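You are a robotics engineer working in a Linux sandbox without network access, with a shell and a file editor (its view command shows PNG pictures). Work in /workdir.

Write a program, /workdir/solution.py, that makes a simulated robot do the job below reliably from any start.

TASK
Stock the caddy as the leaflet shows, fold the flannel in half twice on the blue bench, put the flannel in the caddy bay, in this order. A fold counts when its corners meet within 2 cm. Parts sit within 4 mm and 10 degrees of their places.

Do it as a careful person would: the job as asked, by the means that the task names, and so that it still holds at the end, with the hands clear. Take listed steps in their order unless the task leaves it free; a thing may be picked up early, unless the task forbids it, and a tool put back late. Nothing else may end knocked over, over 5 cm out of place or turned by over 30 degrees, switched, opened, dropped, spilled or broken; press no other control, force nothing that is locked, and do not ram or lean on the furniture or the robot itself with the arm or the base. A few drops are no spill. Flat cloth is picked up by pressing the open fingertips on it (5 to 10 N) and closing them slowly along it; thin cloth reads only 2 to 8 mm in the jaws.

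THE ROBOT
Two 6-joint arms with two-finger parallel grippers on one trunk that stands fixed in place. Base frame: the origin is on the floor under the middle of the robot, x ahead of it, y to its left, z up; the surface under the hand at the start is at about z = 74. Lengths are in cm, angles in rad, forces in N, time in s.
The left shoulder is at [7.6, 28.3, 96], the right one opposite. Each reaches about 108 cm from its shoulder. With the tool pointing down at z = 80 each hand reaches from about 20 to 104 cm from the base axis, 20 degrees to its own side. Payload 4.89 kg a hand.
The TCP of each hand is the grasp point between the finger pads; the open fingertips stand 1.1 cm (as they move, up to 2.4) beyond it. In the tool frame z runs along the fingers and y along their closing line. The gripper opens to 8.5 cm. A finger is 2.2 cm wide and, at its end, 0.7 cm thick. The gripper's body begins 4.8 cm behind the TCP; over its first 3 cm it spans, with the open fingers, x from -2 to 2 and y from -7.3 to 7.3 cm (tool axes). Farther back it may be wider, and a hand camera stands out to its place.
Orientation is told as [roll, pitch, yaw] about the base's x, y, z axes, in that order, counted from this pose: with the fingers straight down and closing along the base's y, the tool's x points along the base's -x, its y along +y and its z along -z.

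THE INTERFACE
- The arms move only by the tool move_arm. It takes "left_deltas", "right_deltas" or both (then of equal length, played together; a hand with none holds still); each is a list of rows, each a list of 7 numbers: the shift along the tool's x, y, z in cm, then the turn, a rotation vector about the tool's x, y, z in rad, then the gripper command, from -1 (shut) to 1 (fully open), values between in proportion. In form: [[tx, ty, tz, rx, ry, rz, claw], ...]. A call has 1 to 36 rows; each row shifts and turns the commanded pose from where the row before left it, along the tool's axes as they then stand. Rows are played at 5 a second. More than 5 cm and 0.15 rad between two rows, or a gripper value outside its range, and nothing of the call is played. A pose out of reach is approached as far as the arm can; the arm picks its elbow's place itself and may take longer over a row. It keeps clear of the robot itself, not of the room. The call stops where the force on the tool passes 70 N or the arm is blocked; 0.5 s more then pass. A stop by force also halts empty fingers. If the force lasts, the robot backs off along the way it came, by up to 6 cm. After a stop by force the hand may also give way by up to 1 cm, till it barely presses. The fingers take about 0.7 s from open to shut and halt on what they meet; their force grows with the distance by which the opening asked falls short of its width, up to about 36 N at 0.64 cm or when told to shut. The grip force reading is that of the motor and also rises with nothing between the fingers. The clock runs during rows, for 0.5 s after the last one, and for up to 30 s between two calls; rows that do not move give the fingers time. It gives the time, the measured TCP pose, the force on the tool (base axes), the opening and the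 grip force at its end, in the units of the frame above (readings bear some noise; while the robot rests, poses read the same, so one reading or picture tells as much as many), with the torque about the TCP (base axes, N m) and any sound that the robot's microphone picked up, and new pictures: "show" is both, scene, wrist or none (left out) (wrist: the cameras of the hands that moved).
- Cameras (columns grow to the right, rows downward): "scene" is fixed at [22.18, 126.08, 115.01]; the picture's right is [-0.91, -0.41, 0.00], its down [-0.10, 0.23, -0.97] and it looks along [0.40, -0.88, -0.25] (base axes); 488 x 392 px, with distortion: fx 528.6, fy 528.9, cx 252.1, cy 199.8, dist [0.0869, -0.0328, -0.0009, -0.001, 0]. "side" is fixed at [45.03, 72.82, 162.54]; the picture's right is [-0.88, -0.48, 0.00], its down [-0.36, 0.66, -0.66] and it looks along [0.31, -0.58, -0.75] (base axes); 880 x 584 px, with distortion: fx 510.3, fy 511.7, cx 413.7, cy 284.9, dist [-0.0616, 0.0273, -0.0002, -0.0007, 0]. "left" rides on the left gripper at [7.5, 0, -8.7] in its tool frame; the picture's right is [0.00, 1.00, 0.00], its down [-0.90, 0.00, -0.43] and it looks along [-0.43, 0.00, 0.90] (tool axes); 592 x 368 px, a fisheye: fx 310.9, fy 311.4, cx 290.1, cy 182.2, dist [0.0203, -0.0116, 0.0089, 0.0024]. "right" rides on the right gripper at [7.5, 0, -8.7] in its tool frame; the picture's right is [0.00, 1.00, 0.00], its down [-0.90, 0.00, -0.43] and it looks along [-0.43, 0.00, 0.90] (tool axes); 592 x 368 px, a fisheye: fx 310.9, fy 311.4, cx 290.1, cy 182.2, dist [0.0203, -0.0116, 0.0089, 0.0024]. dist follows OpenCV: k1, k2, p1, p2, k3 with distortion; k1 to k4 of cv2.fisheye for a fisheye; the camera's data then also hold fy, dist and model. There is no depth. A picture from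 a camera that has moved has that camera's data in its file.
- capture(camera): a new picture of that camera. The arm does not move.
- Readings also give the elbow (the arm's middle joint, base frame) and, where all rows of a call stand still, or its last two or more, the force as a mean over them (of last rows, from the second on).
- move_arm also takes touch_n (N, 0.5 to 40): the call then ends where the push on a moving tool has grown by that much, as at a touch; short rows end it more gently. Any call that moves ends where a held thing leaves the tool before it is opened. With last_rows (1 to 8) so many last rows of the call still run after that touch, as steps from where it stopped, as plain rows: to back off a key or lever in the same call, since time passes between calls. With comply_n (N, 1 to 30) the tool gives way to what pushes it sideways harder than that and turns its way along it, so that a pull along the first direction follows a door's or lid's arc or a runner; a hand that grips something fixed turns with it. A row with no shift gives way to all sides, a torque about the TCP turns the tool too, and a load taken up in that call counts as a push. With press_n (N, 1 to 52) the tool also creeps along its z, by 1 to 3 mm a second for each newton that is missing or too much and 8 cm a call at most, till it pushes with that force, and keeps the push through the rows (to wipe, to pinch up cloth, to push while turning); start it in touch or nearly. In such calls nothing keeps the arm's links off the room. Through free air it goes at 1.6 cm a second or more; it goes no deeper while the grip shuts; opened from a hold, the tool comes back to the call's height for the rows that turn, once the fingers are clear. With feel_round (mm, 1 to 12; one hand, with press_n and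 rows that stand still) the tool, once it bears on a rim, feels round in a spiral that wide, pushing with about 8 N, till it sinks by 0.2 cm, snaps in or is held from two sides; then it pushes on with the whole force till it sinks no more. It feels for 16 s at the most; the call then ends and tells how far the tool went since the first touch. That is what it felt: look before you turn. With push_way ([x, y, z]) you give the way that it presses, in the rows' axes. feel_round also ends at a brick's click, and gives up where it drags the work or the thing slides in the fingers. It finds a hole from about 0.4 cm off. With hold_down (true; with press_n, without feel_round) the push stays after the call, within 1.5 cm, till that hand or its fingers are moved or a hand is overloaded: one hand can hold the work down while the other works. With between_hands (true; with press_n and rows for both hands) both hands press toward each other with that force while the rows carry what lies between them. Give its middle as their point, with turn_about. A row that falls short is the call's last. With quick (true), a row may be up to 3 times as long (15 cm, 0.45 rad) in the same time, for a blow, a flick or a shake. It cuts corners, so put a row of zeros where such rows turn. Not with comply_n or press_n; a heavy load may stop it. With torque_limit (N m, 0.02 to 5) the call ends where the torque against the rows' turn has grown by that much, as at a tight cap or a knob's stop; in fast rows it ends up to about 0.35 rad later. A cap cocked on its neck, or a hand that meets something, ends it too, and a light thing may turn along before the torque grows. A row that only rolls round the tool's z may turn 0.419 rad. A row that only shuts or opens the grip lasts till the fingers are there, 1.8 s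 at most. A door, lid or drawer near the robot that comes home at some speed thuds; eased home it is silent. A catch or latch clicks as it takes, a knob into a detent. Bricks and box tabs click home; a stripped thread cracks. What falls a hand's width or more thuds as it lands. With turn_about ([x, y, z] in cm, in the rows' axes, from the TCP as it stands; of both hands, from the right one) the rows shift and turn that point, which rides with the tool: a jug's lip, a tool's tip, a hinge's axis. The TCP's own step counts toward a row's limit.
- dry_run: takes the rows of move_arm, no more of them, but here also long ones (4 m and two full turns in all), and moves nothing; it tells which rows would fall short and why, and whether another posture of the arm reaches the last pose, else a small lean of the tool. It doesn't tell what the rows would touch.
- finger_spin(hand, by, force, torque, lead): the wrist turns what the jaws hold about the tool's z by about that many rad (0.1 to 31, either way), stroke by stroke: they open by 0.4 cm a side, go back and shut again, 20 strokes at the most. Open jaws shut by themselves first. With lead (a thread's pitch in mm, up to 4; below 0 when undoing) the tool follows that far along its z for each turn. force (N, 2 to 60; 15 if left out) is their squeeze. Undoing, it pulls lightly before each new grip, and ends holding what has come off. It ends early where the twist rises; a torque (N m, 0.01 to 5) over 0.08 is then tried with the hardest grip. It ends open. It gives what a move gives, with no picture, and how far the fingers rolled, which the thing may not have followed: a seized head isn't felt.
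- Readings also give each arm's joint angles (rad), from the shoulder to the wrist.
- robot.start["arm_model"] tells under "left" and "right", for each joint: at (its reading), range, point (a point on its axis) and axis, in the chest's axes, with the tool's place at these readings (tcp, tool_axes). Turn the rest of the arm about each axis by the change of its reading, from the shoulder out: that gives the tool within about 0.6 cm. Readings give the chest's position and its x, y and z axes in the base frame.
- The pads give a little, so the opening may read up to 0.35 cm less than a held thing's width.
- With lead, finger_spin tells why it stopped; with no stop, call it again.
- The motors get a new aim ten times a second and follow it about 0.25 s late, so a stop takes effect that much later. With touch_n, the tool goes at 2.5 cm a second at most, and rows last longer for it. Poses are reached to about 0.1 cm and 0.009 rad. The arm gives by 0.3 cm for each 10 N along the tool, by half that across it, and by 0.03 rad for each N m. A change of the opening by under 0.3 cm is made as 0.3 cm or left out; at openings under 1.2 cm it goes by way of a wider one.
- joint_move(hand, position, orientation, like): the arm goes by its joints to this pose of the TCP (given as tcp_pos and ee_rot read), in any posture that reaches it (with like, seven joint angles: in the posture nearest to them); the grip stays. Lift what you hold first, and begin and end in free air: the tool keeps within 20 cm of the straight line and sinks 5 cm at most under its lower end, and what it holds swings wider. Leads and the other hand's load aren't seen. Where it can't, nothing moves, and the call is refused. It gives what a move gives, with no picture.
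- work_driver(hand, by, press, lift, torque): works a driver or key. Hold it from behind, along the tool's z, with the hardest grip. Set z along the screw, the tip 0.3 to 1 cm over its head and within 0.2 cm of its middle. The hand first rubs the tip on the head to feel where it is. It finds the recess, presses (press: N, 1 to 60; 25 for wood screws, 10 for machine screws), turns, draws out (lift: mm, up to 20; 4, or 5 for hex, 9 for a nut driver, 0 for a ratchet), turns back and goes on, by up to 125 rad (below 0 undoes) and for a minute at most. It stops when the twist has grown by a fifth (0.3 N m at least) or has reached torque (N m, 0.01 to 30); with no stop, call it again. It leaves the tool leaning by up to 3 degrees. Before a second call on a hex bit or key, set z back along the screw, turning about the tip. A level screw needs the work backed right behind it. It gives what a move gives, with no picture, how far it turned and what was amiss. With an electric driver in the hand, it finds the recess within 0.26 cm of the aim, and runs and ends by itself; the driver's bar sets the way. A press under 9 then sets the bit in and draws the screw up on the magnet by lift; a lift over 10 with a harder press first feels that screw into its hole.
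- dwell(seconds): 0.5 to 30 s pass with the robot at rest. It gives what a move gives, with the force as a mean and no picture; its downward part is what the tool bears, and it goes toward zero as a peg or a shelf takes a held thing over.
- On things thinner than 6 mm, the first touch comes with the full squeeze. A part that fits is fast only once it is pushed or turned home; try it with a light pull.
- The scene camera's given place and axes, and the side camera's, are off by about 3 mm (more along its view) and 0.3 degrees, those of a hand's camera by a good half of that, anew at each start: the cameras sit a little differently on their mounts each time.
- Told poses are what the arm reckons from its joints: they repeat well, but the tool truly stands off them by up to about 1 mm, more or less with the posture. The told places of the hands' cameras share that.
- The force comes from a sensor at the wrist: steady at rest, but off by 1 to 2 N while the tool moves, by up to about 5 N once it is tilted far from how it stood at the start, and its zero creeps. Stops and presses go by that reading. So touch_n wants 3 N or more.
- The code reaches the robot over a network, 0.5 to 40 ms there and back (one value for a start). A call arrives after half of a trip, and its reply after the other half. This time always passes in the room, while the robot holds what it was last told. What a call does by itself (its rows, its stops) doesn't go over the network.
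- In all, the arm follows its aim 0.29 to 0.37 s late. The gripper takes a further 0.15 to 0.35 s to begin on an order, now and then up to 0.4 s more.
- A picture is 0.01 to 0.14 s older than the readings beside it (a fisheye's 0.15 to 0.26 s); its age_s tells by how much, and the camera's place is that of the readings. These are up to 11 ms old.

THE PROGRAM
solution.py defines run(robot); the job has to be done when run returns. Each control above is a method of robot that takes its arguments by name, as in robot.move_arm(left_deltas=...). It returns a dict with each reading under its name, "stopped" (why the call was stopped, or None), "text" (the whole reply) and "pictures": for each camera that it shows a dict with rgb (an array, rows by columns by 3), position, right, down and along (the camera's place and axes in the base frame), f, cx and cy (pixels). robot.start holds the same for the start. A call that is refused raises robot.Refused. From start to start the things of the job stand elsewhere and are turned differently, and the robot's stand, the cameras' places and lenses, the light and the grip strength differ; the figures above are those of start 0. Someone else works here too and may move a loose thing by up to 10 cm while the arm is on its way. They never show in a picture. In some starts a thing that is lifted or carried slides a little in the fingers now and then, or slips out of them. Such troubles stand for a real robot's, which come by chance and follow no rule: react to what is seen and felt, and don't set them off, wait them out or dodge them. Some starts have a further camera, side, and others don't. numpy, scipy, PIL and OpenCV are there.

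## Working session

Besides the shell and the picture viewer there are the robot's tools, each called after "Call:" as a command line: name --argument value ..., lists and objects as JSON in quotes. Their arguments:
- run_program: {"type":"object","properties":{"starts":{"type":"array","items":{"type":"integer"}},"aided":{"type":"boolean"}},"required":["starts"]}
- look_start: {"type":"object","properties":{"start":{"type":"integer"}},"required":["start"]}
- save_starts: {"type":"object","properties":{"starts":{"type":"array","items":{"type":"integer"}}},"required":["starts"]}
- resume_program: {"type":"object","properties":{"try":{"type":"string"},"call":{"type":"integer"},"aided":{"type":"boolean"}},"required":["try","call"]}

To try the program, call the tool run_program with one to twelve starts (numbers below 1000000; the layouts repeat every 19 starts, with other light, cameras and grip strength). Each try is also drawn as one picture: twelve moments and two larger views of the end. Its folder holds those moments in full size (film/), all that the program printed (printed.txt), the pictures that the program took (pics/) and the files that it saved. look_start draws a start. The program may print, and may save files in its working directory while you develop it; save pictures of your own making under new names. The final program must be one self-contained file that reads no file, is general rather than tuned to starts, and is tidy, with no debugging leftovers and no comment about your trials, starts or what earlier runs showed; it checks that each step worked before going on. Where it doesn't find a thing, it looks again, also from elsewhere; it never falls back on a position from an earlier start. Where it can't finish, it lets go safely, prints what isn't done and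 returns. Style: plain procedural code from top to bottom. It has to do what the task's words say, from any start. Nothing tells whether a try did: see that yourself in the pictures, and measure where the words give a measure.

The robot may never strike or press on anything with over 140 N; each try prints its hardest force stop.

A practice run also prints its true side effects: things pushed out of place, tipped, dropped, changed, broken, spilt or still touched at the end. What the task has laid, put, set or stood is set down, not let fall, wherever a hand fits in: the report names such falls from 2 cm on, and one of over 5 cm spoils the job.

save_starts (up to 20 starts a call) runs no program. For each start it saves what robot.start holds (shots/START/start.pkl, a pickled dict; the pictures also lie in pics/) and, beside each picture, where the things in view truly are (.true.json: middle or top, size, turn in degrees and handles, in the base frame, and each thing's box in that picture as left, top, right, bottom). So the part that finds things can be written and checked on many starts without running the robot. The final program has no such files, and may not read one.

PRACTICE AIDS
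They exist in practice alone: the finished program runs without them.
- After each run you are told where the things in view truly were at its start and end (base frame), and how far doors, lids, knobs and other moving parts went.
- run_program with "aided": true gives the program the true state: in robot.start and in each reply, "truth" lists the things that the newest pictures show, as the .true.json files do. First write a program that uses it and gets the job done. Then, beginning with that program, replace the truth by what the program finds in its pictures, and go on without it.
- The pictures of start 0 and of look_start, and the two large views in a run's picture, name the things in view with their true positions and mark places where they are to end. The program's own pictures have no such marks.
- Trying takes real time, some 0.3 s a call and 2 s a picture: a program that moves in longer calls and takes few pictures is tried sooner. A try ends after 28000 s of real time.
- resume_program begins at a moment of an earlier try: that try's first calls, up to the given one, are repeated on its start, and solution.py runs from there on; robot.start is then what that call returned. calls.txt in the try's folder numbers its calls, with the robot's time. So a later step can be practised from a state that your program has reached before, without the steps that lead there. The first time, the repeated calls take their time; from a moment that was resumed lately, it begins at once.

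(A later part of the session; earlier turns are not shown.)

```bash
cd /workdir && cat src/b_caddy.py src/c_parts.py
```

```text
# ---------------------------------------------------------------- finding the caddy

# The caddy's own frame: x from the pockets toward the bay, origin in its middle.
CADDY_SIZE = np.array([30.5, 22.5])
DECK = 2.3
BAY_MIDDLE = np.array([3.8, 0.0])
POCKETS = {"jar": ((-11.52, 7.77), (4.6,)), "brush": ((-9.71, -1.1), (2.84, 9.3)),
           "eraser": ((-13.51, -1.1), (2.25, 5.03)),
           "white dauber": ((-13.41, -8.57), (1.72,)), "red dauber": ((-9.61, -8.57), (1.72,))}


def from_caddy(caddy, points):
    """Base-frame places of points on the deck; caddy is (x, y, yaw, deck height)."""
    points = np.asarray(points, float)
    xy = caddy[:2] + points[..., :1] * heading(caddy[2]) + points[..., 1:2] * across(heading(caddy[2]))
    return np.concatenate([xy, np.full(xy.shape[:-1] + (1,), caddy[3])], -1)


def caddy_clouds():
    """Convex point sets that cover the caddy and what stands in its pockets."""
    boxes = (box_points((-15.3, 15.3), (-11.3, 11.3), (-DECK, 0.7)), box_points((-14.7, -8.3), (-9.8, 10.0), (0.0, 3.9)))
    return [from_caddy(state["caddy"], box[:, :2]) + box[:, 2:] * UP for box in boxes]


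def rim_points(names):
    """Points on the pockets' rims, with the direction from the pocket onto the deck."""
    points, normals = [], []
    for name in names:
        middle, size = POCKETS[name]
        if len(size) == 1:
            for angle in np.linspace(0, 2 * math.pi, int(12 + 8 * size[0]), endpoint=False):
                normals.append(heading(angle))
                points.append(middle + heading(angle) * size[0] / 2)
            continue
        for normal in np.array([[1, 0], [-1, 0], [0, 1], [0, -1]]):
            half = abs(across(normal) @ size) / 2 - 0.3
            for offset in np.linspace(-half, half, int(4 + 4 * half)):
                normals.append(normal)
                points.append(middle + normal * size / 2 + across(normal) * offset)
    return np.array(points), np.array(normals, float)


def rim_sightings(view, caddy, names, span):
    """Where the picture steps from dark pocket to light deck, within `span` of each rim point."""
    points, normals = rim_points(names)
    offsets = np.arange(-span - 0.1, span + 0.11, 0.02)
    pixels = project(view, from_caddy(caddy, points[:, None] + normals[:, None] * offsets[:, None]))
    profile = sample(view["colour"][..., 0], pixels)
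    slope = ndimage.gaussian_filter1d(profile, 2.5, axis=1, order=1, mode="nearest")[:, 5:-5] / 0.02
    best = slope.argmax(1)
    rows = np.arange(len(best))
    warmth = sample(view["red"] - view["blue"], pixels[rows, np.minimum(best + 17, len(offsets) - 1)])
    visible = sample(view["seen"], pixels).min(1) > 0.5
    good = visible & (slope[rows, best] > 0.8) & (best > 0) & (best < slope.shape[1] - 1) & (abs(warmth - 1.0) < 0.45)
    return points[good], normals[good], pixels[rows, best + 5][good]


def fit_caddy(views, caddy, names, calibrate=False, spans=(0.7, 0.35, 0.25)):
    """Fits the caddy to its pockets' rims, and with `calibrate` the right camera's mount and the deck height too.

    Gives the caddy, the mount and how many rim points a picture agrees on.
    """
    mount = state["mount"]["right"]

    def unpack(values):
        return (values[:4], values[4:]) if calibrate else (np.r_[values, caddy[3]], mount)

    def misfit(values):
        pose, trial = unpack(values)
        turn = np.array([heading(pose[2]), across(heading(pose[2]))]).T
        errors = [(((on_level(mounted(view, trial), pixels, pose[3])[:, :2] - pose[:2]) @ turn - points) * normals).sum(1)
                  for view, (points, normals, pixels) in zip(views, sightings)]
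        prior = np.r_[trial[:3] / 0.2, trial[3:] / 0.003, (pose[3] - BENCH_Z - DECK) / 0.05] * 0.12
        return np.concatenate(errors + [prior])

    agreeing = 0
    for span in spans:
        sightings = [rim_sightings(mounted(view, mount), caddy, names, span) for view in views]
        start = np.r_[caddy, mount] if calibrate else caddy[:3]
        fit = least_squares(misfit, start, loss="cauchy", f_scale=span / 4, x_scale="jac")
        caddy, mount = unpack(fit.x)
        agreeing = (np.abs(fit.fun[:-7]) < 0.08).sum() / len(views)
    return caddy, mount, agreeing


def spot_caddy(views):
    """Rough pose of the caddy from its outline and its pockets, or None."""
    evidence = 0
    for view in views:
        wood = (abs(view["red"] - 0.53) < 0.13) & (abs(view["blue"] + 0.55) < 0.17)
        evidence = evidence + to_map(view, (2.0 * wood - 1) * view["seen"], BENCH_Z + DECK)
    evidence = np.pad(np.clip(evidence, -1, 1).astype(np.float32), 88)[::2, ::2]
    grid = 2 * CELL * np.stack(np.mgrid[-44:45, -44:45], -1)
    best = (0.45, None)
    for yaw in np.radians(np.arange(-180, 180, 3)):
        local = grid @ np.array([heading(yaw), across(heading(yaw))]).T
        beyond = (np.abs(local) - CADDY_SIZE / 2).max(-1)
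        template = np.where(beyond < 0, 1.0, np.where(beyond < 2, -1.0, 0.0))
        for middle, size in POCKETS.values():
            gap = np.abs(local - middle)
            template[np.hypot(*gap.T).T < size[0] / 2 if len(size) == 1 else (gap < np.array(size) / 2).all(-1)] = -3.0
        score = cv2.matchTemplate(evidence, template.astype(np.float32), cv2.TM_CCORR) / np.abs(template).sum()
        if score.max() > best[0]:
            cell = np.array(np.unravel_index(score.argmax(), score.shape))
            best = (score.max(), np.r_[MAP_ORIGIN + 2 * CELL * cell, yaw, BENCH_Z + DECK])
    return best[1]


# ---------------------------------------------------------------- finding the parts

def rings(*levels):
    return np.array([[*radius * heading(angle), z] for radius, z in levels
                     for angle in np.linspace(0, 2 * math.pi, 24, endpoint=False)])


def slab(length, width, low, high, bevel=0.0):
    sizes = np.array([length, width, high - low]) / 2
    cuts = [sizes - bevel * (1 - axis) for axis in np.eye(3)]
    return np.vstack([box_points(*[(-half, half) for half in cut]) for cut in cuts]) + UP * (low + high) / 2


# Ranges of log red/green, log blue/green and log brightness, relative to the bench.
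COLOURS = {"gold": ((0.2, 0.56), (-3.0, -0.75), (-1.2, 2.0)), "label": ((0.12, 0.6), (-0.48, -0.15), (-2.5, 0.7)),
           "wood": ((0.24, 0.46), (-0.6, -0.33), (-1.6, 0.5)), "bristle": ((0.13, 0.4), (-0.39, -0.15), (-3.0, -0.3)),
           "rubber": ((0.17, 0.33), (-0.6, -0.39), (-0.9, 1.2)), "white": ((0.11, 0.27), (-0.35, -0.17), (-0.2, 1.3)),
           "red": ((0.62, 2.0), (-0.56, -0.05), (-1.8, 0.3)), "flannel": ((0.56, 1.3), (-2.5, -0.68), (-3.0, 1.0)),
           "pine": ((0.26, 0.5), (-0.68, -0.35), (-3.0, 1.0))}
HANDLE = ("wood", rings((0.75, -2.95), (0.75, 1.45)))
HEAD = rings((1.2, 1.45), (1.2, 2.45), (0.7, 2.95))
UPRIGHT = np.eye(3)
UPSIDE_DOWN = spin([math.pi, 0, 0])
ON_SIDE = spin([math.pi / 2, 0, 0])
ON_END = spin([0, math.pi / 2, 0])
LYING = spin([0, math.pi / 2 - 0.1, 0])

# Convex pieces about the middle of the upright part, the telling colour first, and the ways that it can rest.
PARTS = {
    "jar": ([("gold", rings((2.2, 1.2), (2.2, 2.3))), ("label", rings((2.15, -2.3), (2.15, 1.2)))],
            [UPRIGHT, ON_END, UPSIDE_DOWN]),
    "brush": ([("bristle", slab(8.2, 2.3, -0.2, 1.9, 0.1)), ("wood", slab(9.0, 2.6, -1.9, -0.2, 0.25))],
              [UPRIGHT, ON_SIDE, UPSIDE_DOWN, ON_END]),
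    "eraser": ([("rubber", slab(4.8, 2.0, -1.7, 1.7, 0.05))], [UPRIGHT, ON_SIDE, ON_END]),
    "white dauber": ([("white", HEAD), HANDLE], [UPRIGHT, LYING]),
    "red dauber": ([("red", HEAD), HANDLE], [UPRIGHT, LYING]),
    "block": ([("pine", slab(9.5, 4.5, -1.0, 1.0, 0.05))], [UPRIGHT])}
ROUND = ("jar", "white dauber", "red dauber")


def coloured(view, name):
    """The pixels of this colour, and the overexposed ones that adjoin them."""
    ranges = zip((view["red"], view["blue"], view["light"]), COLOURS[name])
    mask = np.all([(low < value) & (value < high) for value, (low, high) in ranges], 0)
    cores = cv2.morphologyEx(mask.astype(np.uint8), cv2.MORPH_OPEN, disc(2))
    return (mask | ndimage.binary_dilation(cores, iterations=25, mask=view["rgb"][..., 0] > 235)) & view["seen"]


def clouds_of(name, middle, axes):
    return [middle + points @ axes.T for _, points in PARTS[name][0]]


def half_height(name, axes):
    """From the part's middle down to its lowest point."""
    return -np.vstack(clouds_of(name, 0, axes))[:, 2].min()


def evidence_for(view, name):
    """Images of what is not bench, of the part's telling colour, and of where each of the two can be trusted."""
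    if name not in view:
        warm = view["colour"][..., 0] - view["colour"][..., 2]
        solid = np.clip(warm / np.maximum(cv2.dilate(warm, disc(3)), 0.3 * np.exp(view["light"]) + 0.05), 0, 1)
        solid[view["red"] - view["blue"] > 0.6] = np.maximum(solid, 0.6)[view["red"] - view["blue"] > 0.6]
        own = [coloured(view, colour) for colour, _ in PARTS[name][0]]
        foreign = ((solid > 0.6) & ~np.any(own, 0)).astype(np.uint8)
        foreign = cv2.dilate(cv2.morphologyEx(foreign, cv2.MORPH_OPEN, disc(2)), disc(2)) > 0
        view[name] = (solid, cv2.GaussianBlur(own[0].astype(np.float32), (0, 0), 1), view["seen"] & ~foreign, view["seen"])
    return view[name]


def coverage(view, cloud, pixels, softness):
    corners = cv2.convexHull(project(view, cloud).astype(np.float32))[:, 0]
    sides = np.roll(corners, -1, 0) - corners
    normals = sides[:, ::-1] * [1, -1] / (np.linalg.norm(sides, axis=1, keepdims=True) + 1e-6)
    beyond = (pixels @ normals.T - (corners * normals).sum(1)).max(1)
    return 0.5 - 0.5 * np.tanh(beyond / softness)


def fit_part(view, name, pose_of, values, prior=None, rounds=2, steps=8):
    """Tunes the values behind pose_of(values) = (middle, axes) to the picture. Gives them and the match, up to 1."""
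    solid, telling, trusted, seen = evidence_for(view, name)

    def drawn(trial):
        clouds = clouds_of(name, *pose_of(trial))
        covers = [coverage(view, cloud, pixels, 0.9 + 0.4 * stride) for cloud in clouds]
        nearest = np.argmin([np.linalg.norm(cloud.mean(0) - view["position"]) for cloud in clouds])
        return np.max(covers, 0), covers[0] * (1 - covers[nearest]) if nearest else covers[0]

    def misfit(trial):
        whole, key = drawn(trial)
        errors = np.r_[(whole - solid[cells]) * trusted[cells], 0.4 * (key - telling[cells]) * seen[cells]]
        return errors if prior is None else np.r_[errors, prior(trial)]

    values = np.array(values, float)
    for _ in range(rounds):
        near = hull_mask(view, clouds_of(name, *pose_of(values)), 10)
        stride = 1 + int(math.sqrt(near.sum() / 2500))
        cells = tuple(stride * index for index in np.nonzero(near[::stride, ::stride]))
        pixels = np.stack(cells[::-1], 1).astype(np.float32)
        if len(pixels) < 50:
            return values, 0.0
        for _ in range(steps):
            errors = misfit(values)
            slopes = np.array([(misfit(values + nudge) - errors) / 0.01 for nudge in 0.01 * np.eye(len(values))])
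            change = np.linalg.solve(slopes @ slopes.T + np.eye(len(values)), -slopes @ errors)
            values += np.clip(change, -0.5, 0.5)
            if np.abs(change).max() < 0.005:
                break
    whole, key = drawn(values)
    rim = ndimage.binary_dilation(hull_mask(view, clouds_of(name, *pose_of(values))), iterations=6)[cells] * seen[cells]
    shape = np.abs(whole - solid[cells]) * trusted[cells] + whole * ~trusted[cells]
    wrong = (shape * rim).sum() / (whole.sum() + 1) + 0.5 * (np.abs(key - telling[cells]) * rim).sum() / (key.sum() + 0.2 * whole.sum() + 1)
    return values, 1 - wrong - 0.5 * (whole * ~seen[cells]).sum() / (whole.sum() + 1)


def fit_resting(view, name, rest, xy, yaw, **options):
    height = BENCH_Z + half_height(name, rest)

    def pose_of(values):
        return at_height(values, height), spin(values[2] / 3 * UP) @ rest

    values, match = fit_part(view, name, pose_of, [*xy, 3 * yaw], prior=lambda trial: [trial[2] - 3 * yaw], **options)
    middle, axes = pose_of(values)
    return {"name": name, "middle": middle, "axes": axes, "rest": rest, "yaw": values[2] / 3, "match": match}


def patches(view, colour, allowed):
    """The middle pixels of the part-sized patches of this colour within the map `allowed`."""
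    labels, _ = ndimage.label(cv2.morphologyEx(coloured(view, colour).astype(np.uint8), cv2.MORPH_OPEN, disc(1)))
    for label, box in enumerate(ndimage.find_objects(labels), 1):
        pixels = np.argwhere(labels[box] == label)[:, ::-1] + [box[1].start, box[0].start]
        place = on_level(view, pixels.mean(0), BENCH_Z + 3)
        area = len(pixels) * (np.linalg.norm(place - view["position"]) / view["focal"][0]) ** 2
        if 1.2 < area < 80 and map_value(allowed, place[None])[0] > 0.5:
            yield pixels.mean(0)


def spot_part(view, name, allowed):
    """The best match of the part resting on the bench within the map `allowed`, or None."""
    pieces, rests = PARTS[name]
    guesses = []
    for rest in rests:
        colour, cloud = pieces[-1] if rest is UPSIDE_DOWN else pieces[0]
        key = rest @ cloud.mean(0)
        turns = 1 if name in ROUND and abs(rest[2, 2]) > 0.9 else 6 if name == "eraser" or abs(rest[2, 2]) > 0.9 else 12
        for pixel in patches(view, colour, allowed):
            seat = on_level(view, pixel, BENCH_Z + half_height(name, rest) + key[2])
            guesses += [fit_resting(view, name, rest, (seat - spin(yaw * UP) @ key)[:2], yaw, rounds=1, steps=0)
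                        for yaw in np.arange(turns) * math.pi / 6]
    guesses.sort(key=lambda part: -part["match"])
    short = [part for rest in rests for part in [guess for guess in guesses if guess["rest"] is rest][:3]]
    fits = [fit_resting(view, name, part["rest"], part["middle"][:2], part["yaw"]) for part in short]
    best = max(fits, key=lambda part: part["match"] + 0.04 * (part["rest"] is UPRIGHT), default=None)
    return best if best and best["match"] > 0.0 else None
```

```bash
cd /workdir && cat src/e_flannel.py src/f_handle.py
```

```text
# ---------------------------------------------------------------- seeing the flannel

SHORT_SIDE, LONG_SIDE = 29.1, 33.1
STRIDE = 0.1
INSET = 4.0


def flannel_mask(view):
    """The flannel's pixels beside the caddy and the block, whose wood looks like the flannel's sheen."""
    warm = view["colour"][..., 0] - view["colour"][..., 2]
    level = np.maximum(cv2.dilate(warm, disc(4)), 0.5 * np.exp(view["light"]))
    solid = (warm > 0.45 * level) | (view["red"] - view["blue"] > 0.9)
    orange = cv2.morphologyEx(coloured(view, "flannel").astype(np.uint8), cv2.MORPH_OPEN, disc(2)) > 0
    block = clouds_of("block", state["block"]["middle"], state["block"]["axes"])
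    wood = hull_mask(view, caddy_clouds() + block, 2) | ((view["red"] < 0.45) & (view["light"] > 0.1))
    pale = cv2.morphologyEx(((view["red"] > 0.46) & (view["blue"] < -0.25) & ~wood).astype(np.uint8), cv2.MORPH_OPEN, disc(2))
    labels, count = ndimage.label(solid & (cv2.dilate(pale | orange, disc(5)) > 0) & view["seen"] & ~wood)
    votes = np.bincount(labels[orange & (view["red"] > 0.62)], minlength=count + 1) * (np.arange(count + 1) > 0)
    return ndimage.binary_fill_holes(labels == votes.argmax()) & (votes.max() > 60)


def flannel_outline(views):
    """Evenly spaced points round the flannel, anticlockwise, and whether bare bench is seen beside each."""
    masks = [flannel_mask(view) for view in views]
    spots = np.vstack([on_level(view, np.argwhere(mask)[::9, ::-1], BENCH_Z) for view, mask in zip(views, masks)])
    if len(spots) < 30:
        raise Trouble("the flannel is not in sight")
    origin = np.median(spots, 0) - [35.0, 35.0, -0.1]
    cells = origin + STRIDE * np.stack([*np.mgrid[:700, :700], np.zeros((700, 700))], -1)
    cloth, bare = False, False
    for view, mask in zip(views, masks):
        pixels = project(view, cells)
        share = sample(cv2.GaussianBlur(mask.astype(np.float32), (0, 0), 0.7), pixels)
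        blue = cv2.dilate(((view["red"] - view["blue"] < 0.25) & (view["light"] > -0.9) & view["seen"]).astype(np.uint8), disc(3))
        clear = cv2.erode(view["seen"].astype(np.uint8), disc(4), borderValue=0)
        cloth, bare = cloth | (share > 0.5), bare | ((share <= 0.5) & (sample(blue & clear, pixels) > 0.5))
    sheet = largest((cv2.morphologyEx(cloth.astype(np.uint8), cv2.MORPH_CLOSE, disc(10)) > 0) & ~bare).astype(np.uint8)
    if sheet.sum() * STRIDE ** 2 < 10:
        raise Trouble("the flannel is not in sight")
    border = max(cv2.findContours(sheet, cv2.RETR_EXTERNAL, cv2.CHAIN_APPROX_NONE)[0], key=len)[:, 0]
    if cv2.contourArea(border, True) > 0:
        border = border[::-1]
    real = sample(cv2.dilate(bare.astype(np.uint8), disc(2)), border)
    points = origin[:2] + STRIDE * ndimage.gaussian_filter1d(border[:, ::-1].astype(float), 1.5, axis=0, mode="wrap")
    run = np.r_[0, np.cumsum(np.linalg.norm(np.diff(points, axis=0), axis=1))]
    even = np.arange(0, run[-1], STRIDE)
    return np.stack([np.interp(even, run, axis) for axis in points.T], 1), np.interp(even, run, real) > 0.99


def fit_line(points):
    """A point on the line, its direction from the first point to the last, and the scatter about it."""
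    middle = points.mean(0)
    _, sizes, directions = np.linalg.svd(points - middle, full_matrices=False)
    return middle, directions[0] * np.sign(directions[0] @ (points[-1] - points[0])), sizes[1] / math.sqrt(len(points))


def straight_run(points, real, index, way, skip):
    """The line that the outline follows from `skip` points past the index on, and for how long."""
    cells = (index + way * np.arange(skip, 300)) % len(points)
    line, length = fit_line(points[cells[:20]]), 20
    for end in range(25, len(cells), 5):
        longer = fit_line(points[cells[:end]])
        stray = abs((points[cells[end]] - longer[0]) @ across(longer[1]))
        if longer[2] > 0.06 + 0.0012 * end or stray > 0.25 + 0.003 * end or not real[cells[end]]:
            break
        line, length = longer if end <= 70 else line, end
    return (*line, (skip + length) * STRIDE, real[cells[:20]].mean())


def corner_at(points, real, index, skip):
    """The corner that two straight runs make round this point, or None."""
    first, out, rough, length, seen = straight_run(points, real, index, 1, skip)
    second, home, other_rough, other_length, other_seen = straight_run(points, real, index, -1, skip)
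    angle = wrap(bearing(home) - bearing(out))
    if not 0.6 < angle < 2.3 or min(seen, other_seen) < 0.7 or not real[index]:
        return None
    apex = first + out * np.linalg.solve(np.array([out, -home]).T, second - first)[0]
    inward = unit(out + home)
    blunt = ((points[(index + np.arange(-20, 21)) % len(points)] - apex) @ inward).min()
    score = (0.1 * min(length, 8) + 0.1 * min(other_length, 8) - 2.0 * abs(angle - math.pi / 2)
             - 0.6 * abs(blunt - 0.25) - 3.0 * (rough + other_rough) - 0.01 * (skip - 8))
    return {"apex": apex, "tip": apex + (blunt - 0.2) * inward, "inward": inward, "arms": (out, home),
            "lengths": (length, other_length), "angle": angle, "blunt": blunt, "score": score}


def find_corners(points, real):
    """Places where the outline looks like a corner of the sheet, the likeliest first."""
    back, ahead = points - np.roll(points, 25, 0), np.roll(points, -25, 0) - points
    turn = wrap(np.arctan2(ahead[:, 1], ahead[:, 0]) - np.arctan2(back[:, 1], back[:, 0]))
    corners = []
    for index in np.nonzero((turn == ndimage.maximum_filter1d(turn, 41, mode="wrap")) & (turn > 0.7))[0]:
        fits = [corner for corner in (corner_at(points, real, index, skip) for skip in (8, 22)) if corner]
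        corners += sorted(fits, key=lambda corner: -corner["score"])[:1]
    return sorted(corners, key=lambda corner: -corner["score"])


def inward_ways(points):
    """The way into the cloth at each point of the outline."""
    along = np.roll(points, -10, 0) - np.roll(points, 10, 0)
    return along[:, ::-1] * [-1, 1] / (np.linalg.norm(along, axis=1, keepdims=True) + 1e-9)


def find_edges(points, real):
    """Edges of the sheet that the outline follows from a corner on.

    Each has a spot (xy, way inward) beside the corner and one as far along as it shows, and how far these are from the corners.
    """
    inward = inward_ways(points)
    corners = [corner for corner in find_corners(points, real) if corner["score"] > -0.4 and abs(corner["angle"] - math.pi / 2) < 0.4]
    edges = []
    for corner, index in ((corner, index) for corner in corners for index in (0, 1)):
        arm = corner["arms"][index]
        normal = across(arm) * (1 - 2 * index)
        run, off = (points - corner["apex"]) @ arm, (points - corner["apex"]) @ normal
        follows = real & (np.abs(off) < 0.7 + 0.08 * run) & (inward @ normal > 0.85) & (run < LONG_SIDE + 1)
        steady = ndimage.uniform_filter1d(follows.astype(float), 25, mode="wrap") > 0.9
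        if not (steady & (np.abs(run - INSET) < 1.0)).any():
            continue
        covered = np.histogram(run[follows], np.arange(0.0, LONG_SIDE + 2))[0] > 4
        shown = max((np.arange(1, len(covered) + 1) * covered)[np.cumsum(covered) > 0.75 * np.arange(len(covered))], default=0)
        gaps = [(other, other["apex"] - corner["apex"]) for other in corners]
        ends = [other for other, gap in gaps if SHORT_SIDE - 2.5 < np.linalg.norm(gap) < min(LONG_SIDE + 1, shown + INSET)
                and min(unit(gap) @ arm, -unit(gap) @ other["arms"][1 - index]) > 0.97]
        aims = [corner["apex"] + INSET * arm, corner["apex"] + min(shown - 1.3, max(SHORT_SIDE - INSET, shown - INSET + 0.5)) * arm]
        if ends:
            aims[1] = ends[0]["apex"] + INSET * ends[0]["arms"][1 - index]
        picks = [np.argmin(np.linalg.norm(points - aim, axis=1) + 100 * ~steady) for aim in aims]
        insets = [np.linalg.norm(points[pick] - end["apex"]) for pick, end in zip(picks, [corner] + ends)]
        whole = len(insets) == 2 and max(insets) < INSET + 1.5
        edges.append({"spots": [(points[pick], unit(inward[pick] + normal)) for pick in picks], "insets": insets, "whole": whole,
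                      "span": np.linalg.norm(points[picks[0]] - points[picks[1]]),
                      "score": min(end["score"] for end in [corner] + (ends[:1] if whole else []))})
    return edges


def note_room(views):
    """Maps the things on the bench other than the flannel."""
    cloth = np.any([to_map(view, flannel_mask(view)) > 0.5 for view in views], 0)
    free = bare_bench(views) | (cv2.dilate(cloth.astype(np.uint8), disc(2)) > 0)
    sightings = np.sum([to_map(view, cv2.erode(view["seen"].astype(np.uint8), disc(3), borderValue=0)) > 0.5 for view in views], 0)
    state["free"] = free | (state.get("free", sightings == 0) & (sightings < 2))
    note_things(state["free"])


def find_flannel():
    views = survey()
    note_room(views)
    state["flannel"] = flannel_outline(views)[0].mean(0)


def find_front():
    """Looks down on the bench's near edge. Keeps a point on it and the angle from there onto the bench."""
    x = MAP_XY[state["top"]][:, 0].min() + 4.0
    travel({hand: route(hand, *camera_pose([x, 16.0 * SIDE[hand], BENCH_Z + 36.0], 0.0, -0.25 * AHEAD), BENCH_Z + 16, OPEN) for hand in HANDS},
           step=4.8, rest=2)
    points = np.zeros((0, 2))
    for view in map(look, HANDS):
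        blue, other = (to_map(view, mask) > 0.5 for mask in (view["bench"], view["seen"] & ~view["bench"] & ~flannel_mask(view)))
        step = blue[4:] & blue[2:-2] & other[1:-3] & other[:-4] & (np.abs(state["inside"][2:-2]) < 2.5)
        points = np.vstack([points, MAP_XY[2:-2][step] - CELL / 2 * AHEAD])
    points = points[(np.abs(points[:, 1]) < 40) & (points[:, 0] < x + 1)]
    if len(points) < 80:
        raise Trouble("the bench's near edge is not in sight")
    offset, slope = least_squares(lambda line: line[0] + line[1] * points[:, 1] - points[:, 0], [np.median(points[:, 0]), 0.0],
                                  loss="cauchy", f_scale=0.2).x
    state["front"] = offset * AHEAD, -math.atan(slope)
    log("front", len(points), state["front"])  #DEV


def overhang(xy):
    """How far this place is beyond the bench's near edge."""
    point, angle = state["front"]
    return (point - xy) @ heading(angle)


def watching_pose(hand, xy, distance):
    """A pose that has this place in the middle of the picture's free part."""
    for lean in np.arange(0.0, 1.0, 0.05):
        axes = tool_axes(0.0, lean * outward(hand, xy))
        position = at_height(xy, BENCH_Z) - distance * axes @ unit([-0.3, 0.0, 1.0]) - axes @ CAMERA_AT
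        if spare_reach(hand, position, axes) > 1.5:
            return position, axes
    raise Trouble("a place on the bench is out of reach")


def overview():
    """The flannel's outline as both hands see it from above."""
    for _ in range(3):
        xy = state["flannel"]
        goals = {hand: watching_pose(hand, [xy[0], np.clip(xy[1] + 11 * SIDE[hand], *sorted((-10 * SIDE[hand], 50 * SIDE[hand])))], 45.0)
                 for hand in HANDS}
        travel({hand: [(*goals[hand], OPEN)] for hand in HANDS}, step=4.8, rest=2)
        views = [look(hand) for hand in HANDS]
        try:
            points, real = flannel_outline(views)
        except Trouble:
            views = survey()
            points, real = flannel_outline(views)
        state["flannel"] = (points.min(0) + points.max(0)) / 2
        if np.linalg.norm(state["flannel"] - xy) < 7:
            break
    note_room(views)
    ft("overview")  #DEV
    return points, real
# ---------------------------------------------------------------- handling the flannel

TIP = 2.4
NIP = 3.6
LIP = 0.75
LAYER = 0.11


def tip_of(hand):
    return place_of(hand) + TIP * axes_of(hand)[:, 2]


def holds(hand):
    return state["asked"][hand] == 0 and opening(hand) > 0.045


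def standing(xy, height, yaw, lean):
    axes = tool_axes(yaw, lean)
    return at_height(xy, BENCH_Z + height) - TIP * axes[:, 2], axes


def tip_pose(hand, xy, height, yaw, tilt):
    """The pose that has the fingertips there, tilted as asked, and leaning outward no more than the arm needs; or None."""
    away = outward(hand, xy)
    plane = bearing(away) + 0.17 * SIDE[hand]
    yaw = min(max(yaw, plane - 2.55, -3.0), plane + 2.55, 3.0)
    for lean in np.arange(0.0, 1.4, 0.03):
        if lean and np.linalg.norm(tilt + lean * away) > max(min(0.62 + 0.03 * height, 1.1), np.linalg.norm(tilt)):
            break
        pose = standing(xy, height, yaw, tilt + lean * away)
        if spare_reach(hand, *pose) > 1.5:
            return pose
    return None


def tip_poses(points, slack=20):
    """Poses for (xy, height, yaw, tilt) of one hand or both.

    Two hands lean apart as far as they must to keep clear. What is out of reach is drawn nearer as a whole, by `slack` at most.
    """
    middle = np.mean([point[0][:2] for point in points.values()], 0)
    for short in range(slack + 1):
        for apart in np.arange(0.0, 0.65, 0.05):
            poses = {hand: tip_pose(hand, xy[:2] - short * unit(middle), height, yaw, tilt + apart * unit(middle - xy[:2]))
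                     for hand, (xy, height, yaw, tilt) in points.items()}
            if not all(poses.values()):
                break
            if len(poses) == 1 or gap_between(*(arm_balls(hand, *pose) for hand, pose in poses.items())) > 1.5:
                if short: log("SHORT", short, points)  #DEV
                return poses
    raise Trouble("the hands cannot reach that far")


def guide(ways, **options):
    """Takes the fingertips through lists of (xy, height over the bench, yaw, tilt)."""
    stages = [tip_poses(dict(zip(ways, points))) for points in zip(*ways.values())]
    return travel({hand: [stage[hand] for stage in stages] for hand in ways}, **options)


def carry(ways, step=2.5, rest=1):
    """Guides the fingertips, and checks that the flannel came along."""
    arrived = guide(ways, step=step, rest=rest)
    if not all(holds(hand) for hand in ways):
        raise Trouble("the flannel slipped out of the fingers")
    if not arrived:
        raise Trouble("an arm was stopped while it carried the flannel")


def pinch_choices(hand, xy, inward, yaw_wish, turns, slope):
    """(cost, pose) for the ways to stand both fingertips round this place, closing along `inward` but for a turn."""
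    choices = []
    for turn in turns:
        for flip in (-math.pi / 2, math.pi / 2):
            yaw = wrap(bearing(inward) + flip + turn)
            for lean in np.arange(-0.56, 0.57, 0.07):
                position, axes = standing(xy, 0.0, yaw, lean * heading(yaw) + slope * inward)
                if abs(yaw) < 2.9 and abs(yaw - yaw_wish) < 3.7 and spare_reach(hand, position + 3 * UP, axes) > 0.7:
                    choices.append((abs(turn) + abs(lean) + 2 * lean ** 2 + 0.1 * abs(yaw - yaw_wish), (position, axes)))
    return sorted(choices, key=lambda choice: choice[0])


def plan_pinch(spots, yaw_wishes, nip=NIP, slope=LAYER / NIP, turns=(0.0,)):
    """The cheapest way to pinch the flannel's edge at (xy, way inward) with one hand or both, as (cost, poses).

    One fingertip comes down on the bench just outside the edge, the other on the cloth.
    """
    tips = np.array([xy - LIP * inward for xy, inward in spots.values()])
    room = np.minimum(map_value(state["room"], tips), 3.0 * map_value(state["inside"], tips))
    crowding = 0.4 * np.maximum(5.0 - room, 0).sum() if room.min() > 1.2 else math.inf
    choices = {hand: pinch_choices(hand, xy + (nip / 2 - LIP) * inward, inward, yaw_wishes[hand], turns, slope)[:40]
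               for hand, (xy, inward) in spots.items()}
    if len(spots) == 1:
        return next(((cost + crowding, {hand: pose}) for hand in spots for cost, pose in choices[hand]), (math.inf, None))
    left, right = ([(cost, pose, arm_balls(hand, *pose)) for cost, pose in choices[hand]] for hand in HANDS)
    for first, second in sorted(((first, second) for first in left for second in right), key=lambda pair: pair[0][0] + pair[1][0]):
        if gap_between(first[2], second[2]) > 1.5:
            return first[0] + second[0] + crowding, {"left": first[1], "right": second[1]}
    return math.inf, None


def pinch(poses, width, press):
    """Presses the open fingertips on the cloth and closes them slowly. Gives the hands that caught none of it."""
    for hand, (position, axes) in poses.items():
        move(hand, position - 0.6 * UP, axes, step=0.3, touch_n=3.0)
    hs = {h: round(place_of(h)[2] - poses[h][0][2], 2) for h in poses}  #DEV
    widths = [width, width, *np.arange(width, 0.8, -0.35), 0.0, 0.0]
    play({hand: [(*state["pose"][hand], opened) for opened in widths] for hand in poses}, press_n=press)
    for h in poses: log("PINCH", h, tip_of(h)[:2], width, "h", hs[h], "w", opening(h), state["reply"][h + "_grip_force"], "ypl", np.r_[yaw_and_lean(axes_of(h))])  #DEV
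    return [hand for hand in poses if not holds(hand)]


def come_over(poses, width, height):
    """Brings the open hands, each from its own side, to `height` above these poses."""
    aside = 7.0 * (len(poses) - 1) * np.array([0, 1, 0])
    first = tip_poses({hand: (position + TIP * axes[:, 2] + SIDE[hand] * aside, height + 7.0, *yaw_and_lean(axes))
                       for hand, (position, axes) in poses.items()})
    if not travel({hand: [(*first[hand], width), (position + height * UP, axes)] for hand, (position, axes) in poses.items()}, step=3.5, rest=2):
        raise Trouble("an arm was stopped on its way to the flannel")


def edge_shift(hand, xy, inward):
    """Looks how far inward of this place the flannel's edge really is."""
    points, real = flannel_outline([look(hand)])
    depth, aside = (points - xy) @ inward, (points - xy) @ across(inward)
    near = real & (np.abs(depth) < 2.0) & (np.abs(aside) < 1.2)
    if near.sum() < 8:
        raise Trouble("the flannel is not where it was")
    log("edge shift", hand, depth[near].min().round(2), np.median(depth[near]).round(2))  #DEV
    return np.percentile(depth[near], 20)


def take(spots, poses, nip=NIP, press=7.0):
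    """Pinches the flannel's edge with each of these hands, a second time harder where the first catches nothing."""
    if poses is None:
        raise Trouble("the flannel is out of reach")
    state.update({("inward", hand): bearing(inward) for hand, (_, inward) in spots.items()})
    come_over(poses, nip, 6.5)
    poses = {hand: (position + at_height(edge_shift(hand, *spots[hand]) * spots[hand][1], 0.0), axes) for hand, (position, axes) in poses.items()}
    travel({hand: [(position + 2.5 * UP,)] for hand, (position, _) in poses.items()}, step=1.5)
    missed = pinch(poses, nip, press)
    if missed:
        travel({hand: [(place_of(hand) + 1.5 * UP,), (None, None, nip + 1.0)] for hand in missed}, step=1.5, rest=2)
        missed = pinch({hand: poses[hand] for hand in missed}, nip + 1.0, press + 3.0)
    if missed:
        raise Trouble("the fingers did not catch the flannel")


def withdraw(*hands):
    """Draws the fingers back along their length, then up and apart."""
    travel({hand: [(place_of(hand) - 3.0 * axes_of(hand)[:, 2] + UP,)] for hand in hands}, step=1.8)
    aside = 6.0 * (len(hands) - 1)
    guide({hand: [(tip_of(hand)[:2] + aside * SIDE[hand] * LEFT, 13.0, yaw_of(hand), 0.0)] for hand in hands}, step=2.5)


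def release(*hands):
    travel({hand: [(None, None, 1.4), (place_of(hand) + 0.4 * UP, None, 2.8)] for hand in hands}, rest=3)
    withdraw(*hands)


def strip(way, runs, half_widths):
    """Points that cover a shape which lies along `way` and has these half widths."""
    return np.array([run * way + side * across(way) for run in np.linspace(runs[0], runs[-1], 2 + int((runs[-1] - runs[0]) / 2))
                     for side in np.linspace(-1, 1, 11) * np.interp(run, runs, half_widths)])


def hold_of(hands, xy, angle):
    """How the hands hold an edge whose middle is at xy and whose cloth lies toward `angle`: (offset aside, yaw against it)."""
    return {hand: ((tip_of(hand)[:2] - xy) @ across(heading(angle)), yaw_of(hand) - angle) for hand in hands}


def held_at(hold, xy, height, angle, tilt):
    """Where the fingertips are with the held edge's middle at xy, the cloth toward `angle` and the tips tilted that way."""
    return {hand: (xy + aside * across(heading(angle)), height, angle + yaw, tilt * heading(angle)) for hand, (aside, yaw) in hold.items()}


def strain(hold, stages):
    """How far the hands must lean from the tilt asked, and how near they come to things, at the worst of these stages."""
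    worst = 0.0
    for stage in stages:
        points = held_at(hold, *stage)
        try:
            poses = tip_poses(points, slack=0)
        except Trouble:
            return math.inf
        for hand, pose in poses.items():
            lean = np.linalg.norm(yaw_and_lean(pose[1])[1] - points[hand][3])
            worst = max(worst, lean / (1.0 + 0.1 * stage[1]) + 0.5 * overlap(arm_balls(hand, *pose), 3.0))
    return worst


def swing(hold, stages, **options):
    """Carries the held edge through stages of (xy of its middle, height, angle of the way into the cloth, tilt)."""
    points = [held_at(hold, *stage) for stage in stages]
    carry({hand: [point[hand] for point in points] for hand in hold}, **options)
    state.update({("inward", hand): stages[-1][2] for hand in hold})


def hang(hold, start, angle, goal, new_angle, height, tilt=0.0):
    """Lifts the held edge until the cloth hangs free, turns it and brings it to `goal`."""
    peeled = start + 0.3 * min(height, 22.0) * heading(angle)
    stages = [(start + 1.5 * heading(angle), 5.0, angle, 0.0), (peeled, min(height, 22.0), angle, 0.0)]
    stages += [(peeled + share * (goal - peeled), height + 2.0, angle + share * (new_angle - angle), share * tilt) for share in (0.25, 0.5, 0.75, 1.0)]
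    swing(hold, stages + [(goal, height, new_angle, tilt)], rest=4)
    ft("hang", True)  #DEV


def best_place(options, shape, stages, margin):
    """Where to lay down what hangs from the hands: near the bench's middle, `margin` clear of things and within easy reach.

    The options are (merit, hold, angle now, angle in which the cloth is to trail), the shape is a strip's runs, half widths and
    offset to the first hand's side, and the stages are (run, height, tilt). Gives the hands' end and the best option.
    """
    places = MAP_XY[::4, ::4].reshape(-1, 2)
    places = places[map_value(state["inside"], places, -9.0) > 0]
    home = state["front"][0] + 15.0 * AHEAD
    plans = [(-math.inf, None, None)]
    for option in options:
        merit, hold, _, angle = option
        way = heading(angle)
        footprint = strip(way, *shape[:2]) + shape[2] * np.sign(next(iter(hold.values()))[0]) * across(way)
        room = map_value(state["room"], places[:, None] + footprint, 9.0).min(1)
        inside = map_value(state["inside"], places[:, None] + footprint, -9.0).min(1)
        scores = merit + np.minimum(room, margin) + 2 * np.minimum(inside, 2.0) - 0.1 * np.linalg.norm(places + footprint.mean(0) - home, axis=1)
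        for _ in range(25):
            score, end = scores.max(), places[scores.argmax()]
            if score < max(plan[0] for plan in plans):
                break
            plans.append((score - 4.0 * strain(hold, [(end + run * way, height, angle, tilt) for run, height, tilt in stages]), end, option))
            plans[-1] += (room[scores.argmax()], inside[scores.argmax()], (score - plans[-1][0]) / 4)  #DEV
            scores[np.linalg.norm(places - end, axis=1) < 3.0] = -math.inf
    plan = max(plans, key=lambda plan: plan[0])
    if plan[1] is None:
        raise Trouble("there is no place in reach to lay the flannel")
    log("place", plan[1], "angle %.2f room %.1f inside %.1f strain %.2f" % (plan[2][3], *plan[3:]), len(plans)); plan = plan[:3]  #DEV
    return plan[1:]


def lay_down(start, options, shape, margin, tilt):
    """Hangs the flannel from the hands and drags it down onto the bench at the best place. Gives the way that it trails."""
    free = shape[0][-1]
    stages = [(free + 5.5, free + 5.0, 0.0), (0.55 * free + 4.0, 0.55 * free, tilt / 3), (3.0, 2.2, tilt), (0.0, 1.2, tilt)]
    end, (_, hold, angle, new_angle) = best_place(options, shape, stages, margin)
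    way = heading(new_angle)
    state["flannel"] = end + free / 2 * way
    hang(hold, start, angle, end + stages[0][0] * way, new_angle, free + 3.0)
    swing(hold, [(end + run * way, height, new_angle, tilt) for run, height, tilt in stages[1:]], step=0.8 + free / 22)
    return way
```

```bash
cd /workdir && cat src/g_spread.py; cat cl.sh; cat an3.py
```

```text
# ---------------------------------------------------------------- spreading the flannel

def plan_pair(pair, nip=NIP, slope=LAYER / NIP, turns=(0.0,)):
    """The cheapest way for both hands to take these two spots and then stand side by side, as (cost, spots, poses)."""
    options = [(math.inf, None, None)]
    for first, second in (pair, pair[::-1]):
        turn = wrap(bearing(first[0] - second[0]) - math.pi / 2)
        if abs(turn) < 1.8:
            spots = {"left": first, "right": second}
            cost, poses = plan_pinch(spots, {hand: turn - SIDE[hand] * math.pi / 2 for hand in HANDS}, nip, slope, turns)
            options.append((cost + 0.3 * abs(turn), spots, poses))
    return min(options, key=lambda option: option[0])


def pair_hold(inward=None):
    """The middle between the hands, the angle from there into the cloth, and how they hold it.

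    Without `inward` the hands hold one edge, and each is to turn its bit of it square to the line between them.
    """
    gap = (tip_of("left") - tip_of("right"))[:2]
    ways = {hand: heading(state["inward", hand]) for hand in HANDS}
    middle = tip_of("right")[:2] + gap / 2
    angle = bearing(across(gap) * np.sign(across(gap) @ (sum(ways.values()) if inward is None else inward)))
    hold = hold_of(HANDS, middle, angle)
    if inward is None:
        hold = {hand: (aside, yaw - wrap(bearing(ways[hand]) - angle)) for hand, (aside, yaw) in hold.items()}
    return middle, angle, hold


def lay_out(shape, tilt, inward=None):
    """Lays down the flannel that both hands hold, flat as far as this hold allows, and lets go."""
    middle, angle, hold = pair_hold(inward)
    square = angle + wrap(bearing(np.sign(hold["left"][0]) * heading(state["front"][1])) - angle)
    lay_down(middle, [(-2.5 * abs(slant), hold, angle, square + slant) for slant in (0.0, -0.25, 0.25, -0.5, 0.5)], shape, 5.0, tilt)
    state["held line"] = [tip_of(hand)[:2] for hand in HANDS]
    rel("laid", HANDS)  #DEV
    release(*HANDS)


def lay_sheet(offset=0.0):
    """Lays out the flannel that hangs by one edge, with its middle `offset` toward the left hand."""
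    lay_out(((-2.0, LONG_SIDE - 2.0), (LONG_SIDE / 2,) * 2, offset), 0.5)


def draw_out(hand):
    """Drags the flannel that one hand holds down toward that hand's side. Gives the way that it trails."""
    start, angle = tip_of(hand)[:2], state["inward", hand]
    hold = hold_of([hand], start, angle)
    twist = hold[hand][1]
    options = [(slant, hold, angle, wrap(math.pi + SIDE[hand] * slant + twist) - twist) for slant in (1.6, 1.3, 1.0, 0.7)]
    return lay_down(start, options, ((0.0, 24.0, 38.5), (3.0, 9.0, 5.0), 0.0), 4.0, 0.2)


def plan_single(hands, points, real, aims):
    """The best pinch on the outline near one of the (aim, merit) and clear of all corners, as (spots, poses)."""
    inward, tips = inward_ways(points), [corner["tip"] for corner in find_corners(points, real)] + [np.zeros(2)]
    usable = ndimage.minimum_filter1d(real, 21, mode="wrap") & (np.linalg.norm(points[:, None] - tips, axis=-1).min(1) > INSET)
    worth = np.max([merit - 0.5 * np.linalg.norm(points - aim, axis=1) for aim, merit in aims], 0)
    options = [(-math.inf, None, None)]
    for index in sorted(np.nonzero(usable)[0][::10], key=lambda index: -worth[index]):
        for hand in hands if worth[index] > max(option[0] for option in options) else ():
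            spots = {hand: (points[index], inward[index])}
            cost, poses = plan_pinch(spots, {hand: 0.0}, turns=(0.0, -0.3, 0.3, -0.6, 0.6))
            options.append((worth[index] - cost - 0.02 * abs(points[index][1] - 30 * SIDE[hand]), spots, poses))
    return max(options, key=lambda option: option[0])[1:]


def beside_corners(points, real, near=None):
    """(aim, merit) on the edges that leave the outline's corners, the farther from the tip the better."""
    return [(corner["apex"] + np.clip(length - 2.0, INSET, 8.0) * arm, corner["score"] + 0.15 * min(length, 10.0))
            for corner in find_corners(points, real) if near is None or np.linalg.norm(corner["tip"] - near) < 4.0
            for arm, length in zip(corner["arms"], corner["lengths"])]


def open_out(points, real):
    """Draws the flannel out long, takes its far end with the other hand and lays it down with one fold, so that edges show."""
    spots, poses = plan_single(HANDS, points, real, beside_corners(points, real) + [(points[points[:, 0].argmin()], -2.0)])
    for least in (33.0, 30.0, 25.0):
        if spots is None:
            raise Trouble("no edge of the flannel is in reach")
        hand, = spots
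        park(OTHER[hand])
        take(spots, poses)
        way, held = draw_out(hand), tip_of(hand)[:2]
        travel({OTHER[hand]: [(*watching_pose(OTHER[hand], held + 30.0 * way, 32.0), OPEN)]}, step=4.8, rest=2)
        points, real = flannel_outline([look(OTHER[hand])])
        farthest = points[((points - held) @ way).argmax()]
        spots, poses = plan_single([OTHER[hand]], points, real, beside_corners(points, real, farthest) + [(farthest, -2.0)])
        log("KITE", round(np.linalg.norm(farthest - held), 1), farthest, spots); ft("kite")  #DEV
        if spots and np.linalg.norm(farthest - held) > least and gap_between(
                arm_balls(hand, *state["pose"][hand]), arm_balls(OTHER[hand], *poses[OTHER[hand]])) > 3.0:
            take(spots, poses)
            lay_out(((-2.0, 4.0, 26.0), (21.0, 20.0, 6.0), 0.0), 0.05, -AHEAD)
            return
        release(hand)


def was_held(edge):
    """Whether this is the line by which the flannel was last laid out."""
    if "held line" not in state:
        return False
    first, second = state["held line"]
    return all(abs((xy - first) @ across(unit(second - first))) < 4.0 for xy, _ in edge["spots"])


def choose_edge(points, real):
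    """The edge that is most worth taking with both hands, with its spots and poses, or None."""
    options = []
    for edge in sorted(find_edges(points, real), key=lambda edge: -edge["span"])[:8]:
        if edge["span"] > 10.0 and not was_held(edge):
            cost, spots, poses = plan_pair(edge["spots"], turns=(0.0, -0.35, 0.35))
            log("edge", [spot[0] for spot in edge["spots"]], round(edge["span"], 1), edge["whole"], round(edge["score"], 1), round(cost, 1))  #DEV
            if poses:
                merit = min(edge["span"], 21.0) + 8.0 * edge["whole"] + 3.0 * edge["score"] + spots["left"][1] @ AHEAD
                options.append((merit - 2.0 * cost, edge, spots, poses))
    return max(options, key=lambda option: option[0])[1:] if options else None


def spread(points, real, afresh):
    """One step toward a flat sheet: lays the flannel out by the best edge that shows, else or `afresh` by two far ends."""
    choice = None if afresh else choose_edge(points, real)
    log("SPREAD", choice and (round(choice[0]["span"], 1), choice[0]["whole"], np.round(choice[0]["insets"], 1)))  #DEV
    if choice is None:
        open_out(points, real)
        return
    edge, spots, poses = choice
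    take(spots, poses)
    beyond = 0.0 if edge["whole"] else (SHORT_SIDE + LONG_SIDE) / 4 - INSET - edge["span"] / 2
    lay_sheet(beyond if spots["right"] is edge["spots"][0] else -beyond)


def lower_flannel():
    """After a mishap: lays down what the hands still hold, and takes them up."""
    holding = [hand for hand in HANDS if holds(hand)]
    empty = [hand for hand in HANDS if hand not in holding]
    if empty:
        travel({hand: [(None, None, max(state["asked"][hand], 3.0))] for hand in empty}, rest=2)
        travel({hand: [(place_of(hand) - 4.0 * axes_of(hand)[:, 2] + 4.0 * UP,)] for hand in empty}, step=2.0)
        park(*empty)
    try:
        if len(holding) == 2:
            lay_sheet()
        elif holding:
            draw_out(*holding)
            release(*holding)
    except Trouble:
        travel({hand: [(at_height(place_of(hand), BENCH_Z + 6.0),)] for hand in holding}, step=2.0, touch_n=8.0)
        release(*holding)
#!/bin/bash
python3 an3.py $1 "${2:-FT (overview|ironed|END|inbay)|BOX|TROUBLE|END|CRASH|IRON|flip|SPREAD|GAVEUP}" | sed -E "s/ \{'(left|right)': \([0-9.-]+\).*//; s/'//g; s/ragged/r/; s/overview/ov/; s/np\.//g" | cut -c1-130
import sys,re,glob,numpy as np,itertools
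np.set_printoptions(precision=1,suppress=True,linewidth=200,sign=' ')
# an3.py RUNGLOB [regex] : compact log with corner distances
pat=sys.argv[2] if len(sys.argv)>2 else 'FT|ROUND|BOX|TROUBLE|END|CRASH|shift|bites|flip|slide|bay|REL'
for d in sorted(glob.glob('runs/'+sys.argv[1]+'*')):
    print('==',d[5:])
    for l in open(d+'/log.txt'):
        if ' mv ' in l or not re.search(pat,l): continue
        l=re.sub(r'^\[(\d+)\|(\d+)\|\d+\]',r'\2',l.rstrip()); l=re.sub(r' +',' ',l).replace('np.float64','').replace('array','').replace('[ ','[').replace(' ]',']')
        m=re.search(r'FT (\w+) (\[\[.*?\]\]) open (\S+) top (\S+)',l)
        if m:
            c=np.array(eval(m.group(2))); D=np.linalg.norm(c[:,None]-c,axis=-1); s=[D[i,(i+1)%4] for i in range(4)]
            f1=min(max(s[0],s[2]),max(s[1],s[3])); c[:,2]-=74
            l=f"{l.split()[0]} {m.group(1)} "+' '.join('(%.1f %.1f %.1f)'%tuple(p) for p in c)+f" f1 {f1:.1f} f2 {D.max():.1f} o{m.group(3)} t{float(m.group(4))-74:.1f}"
        print(l[:200])
```

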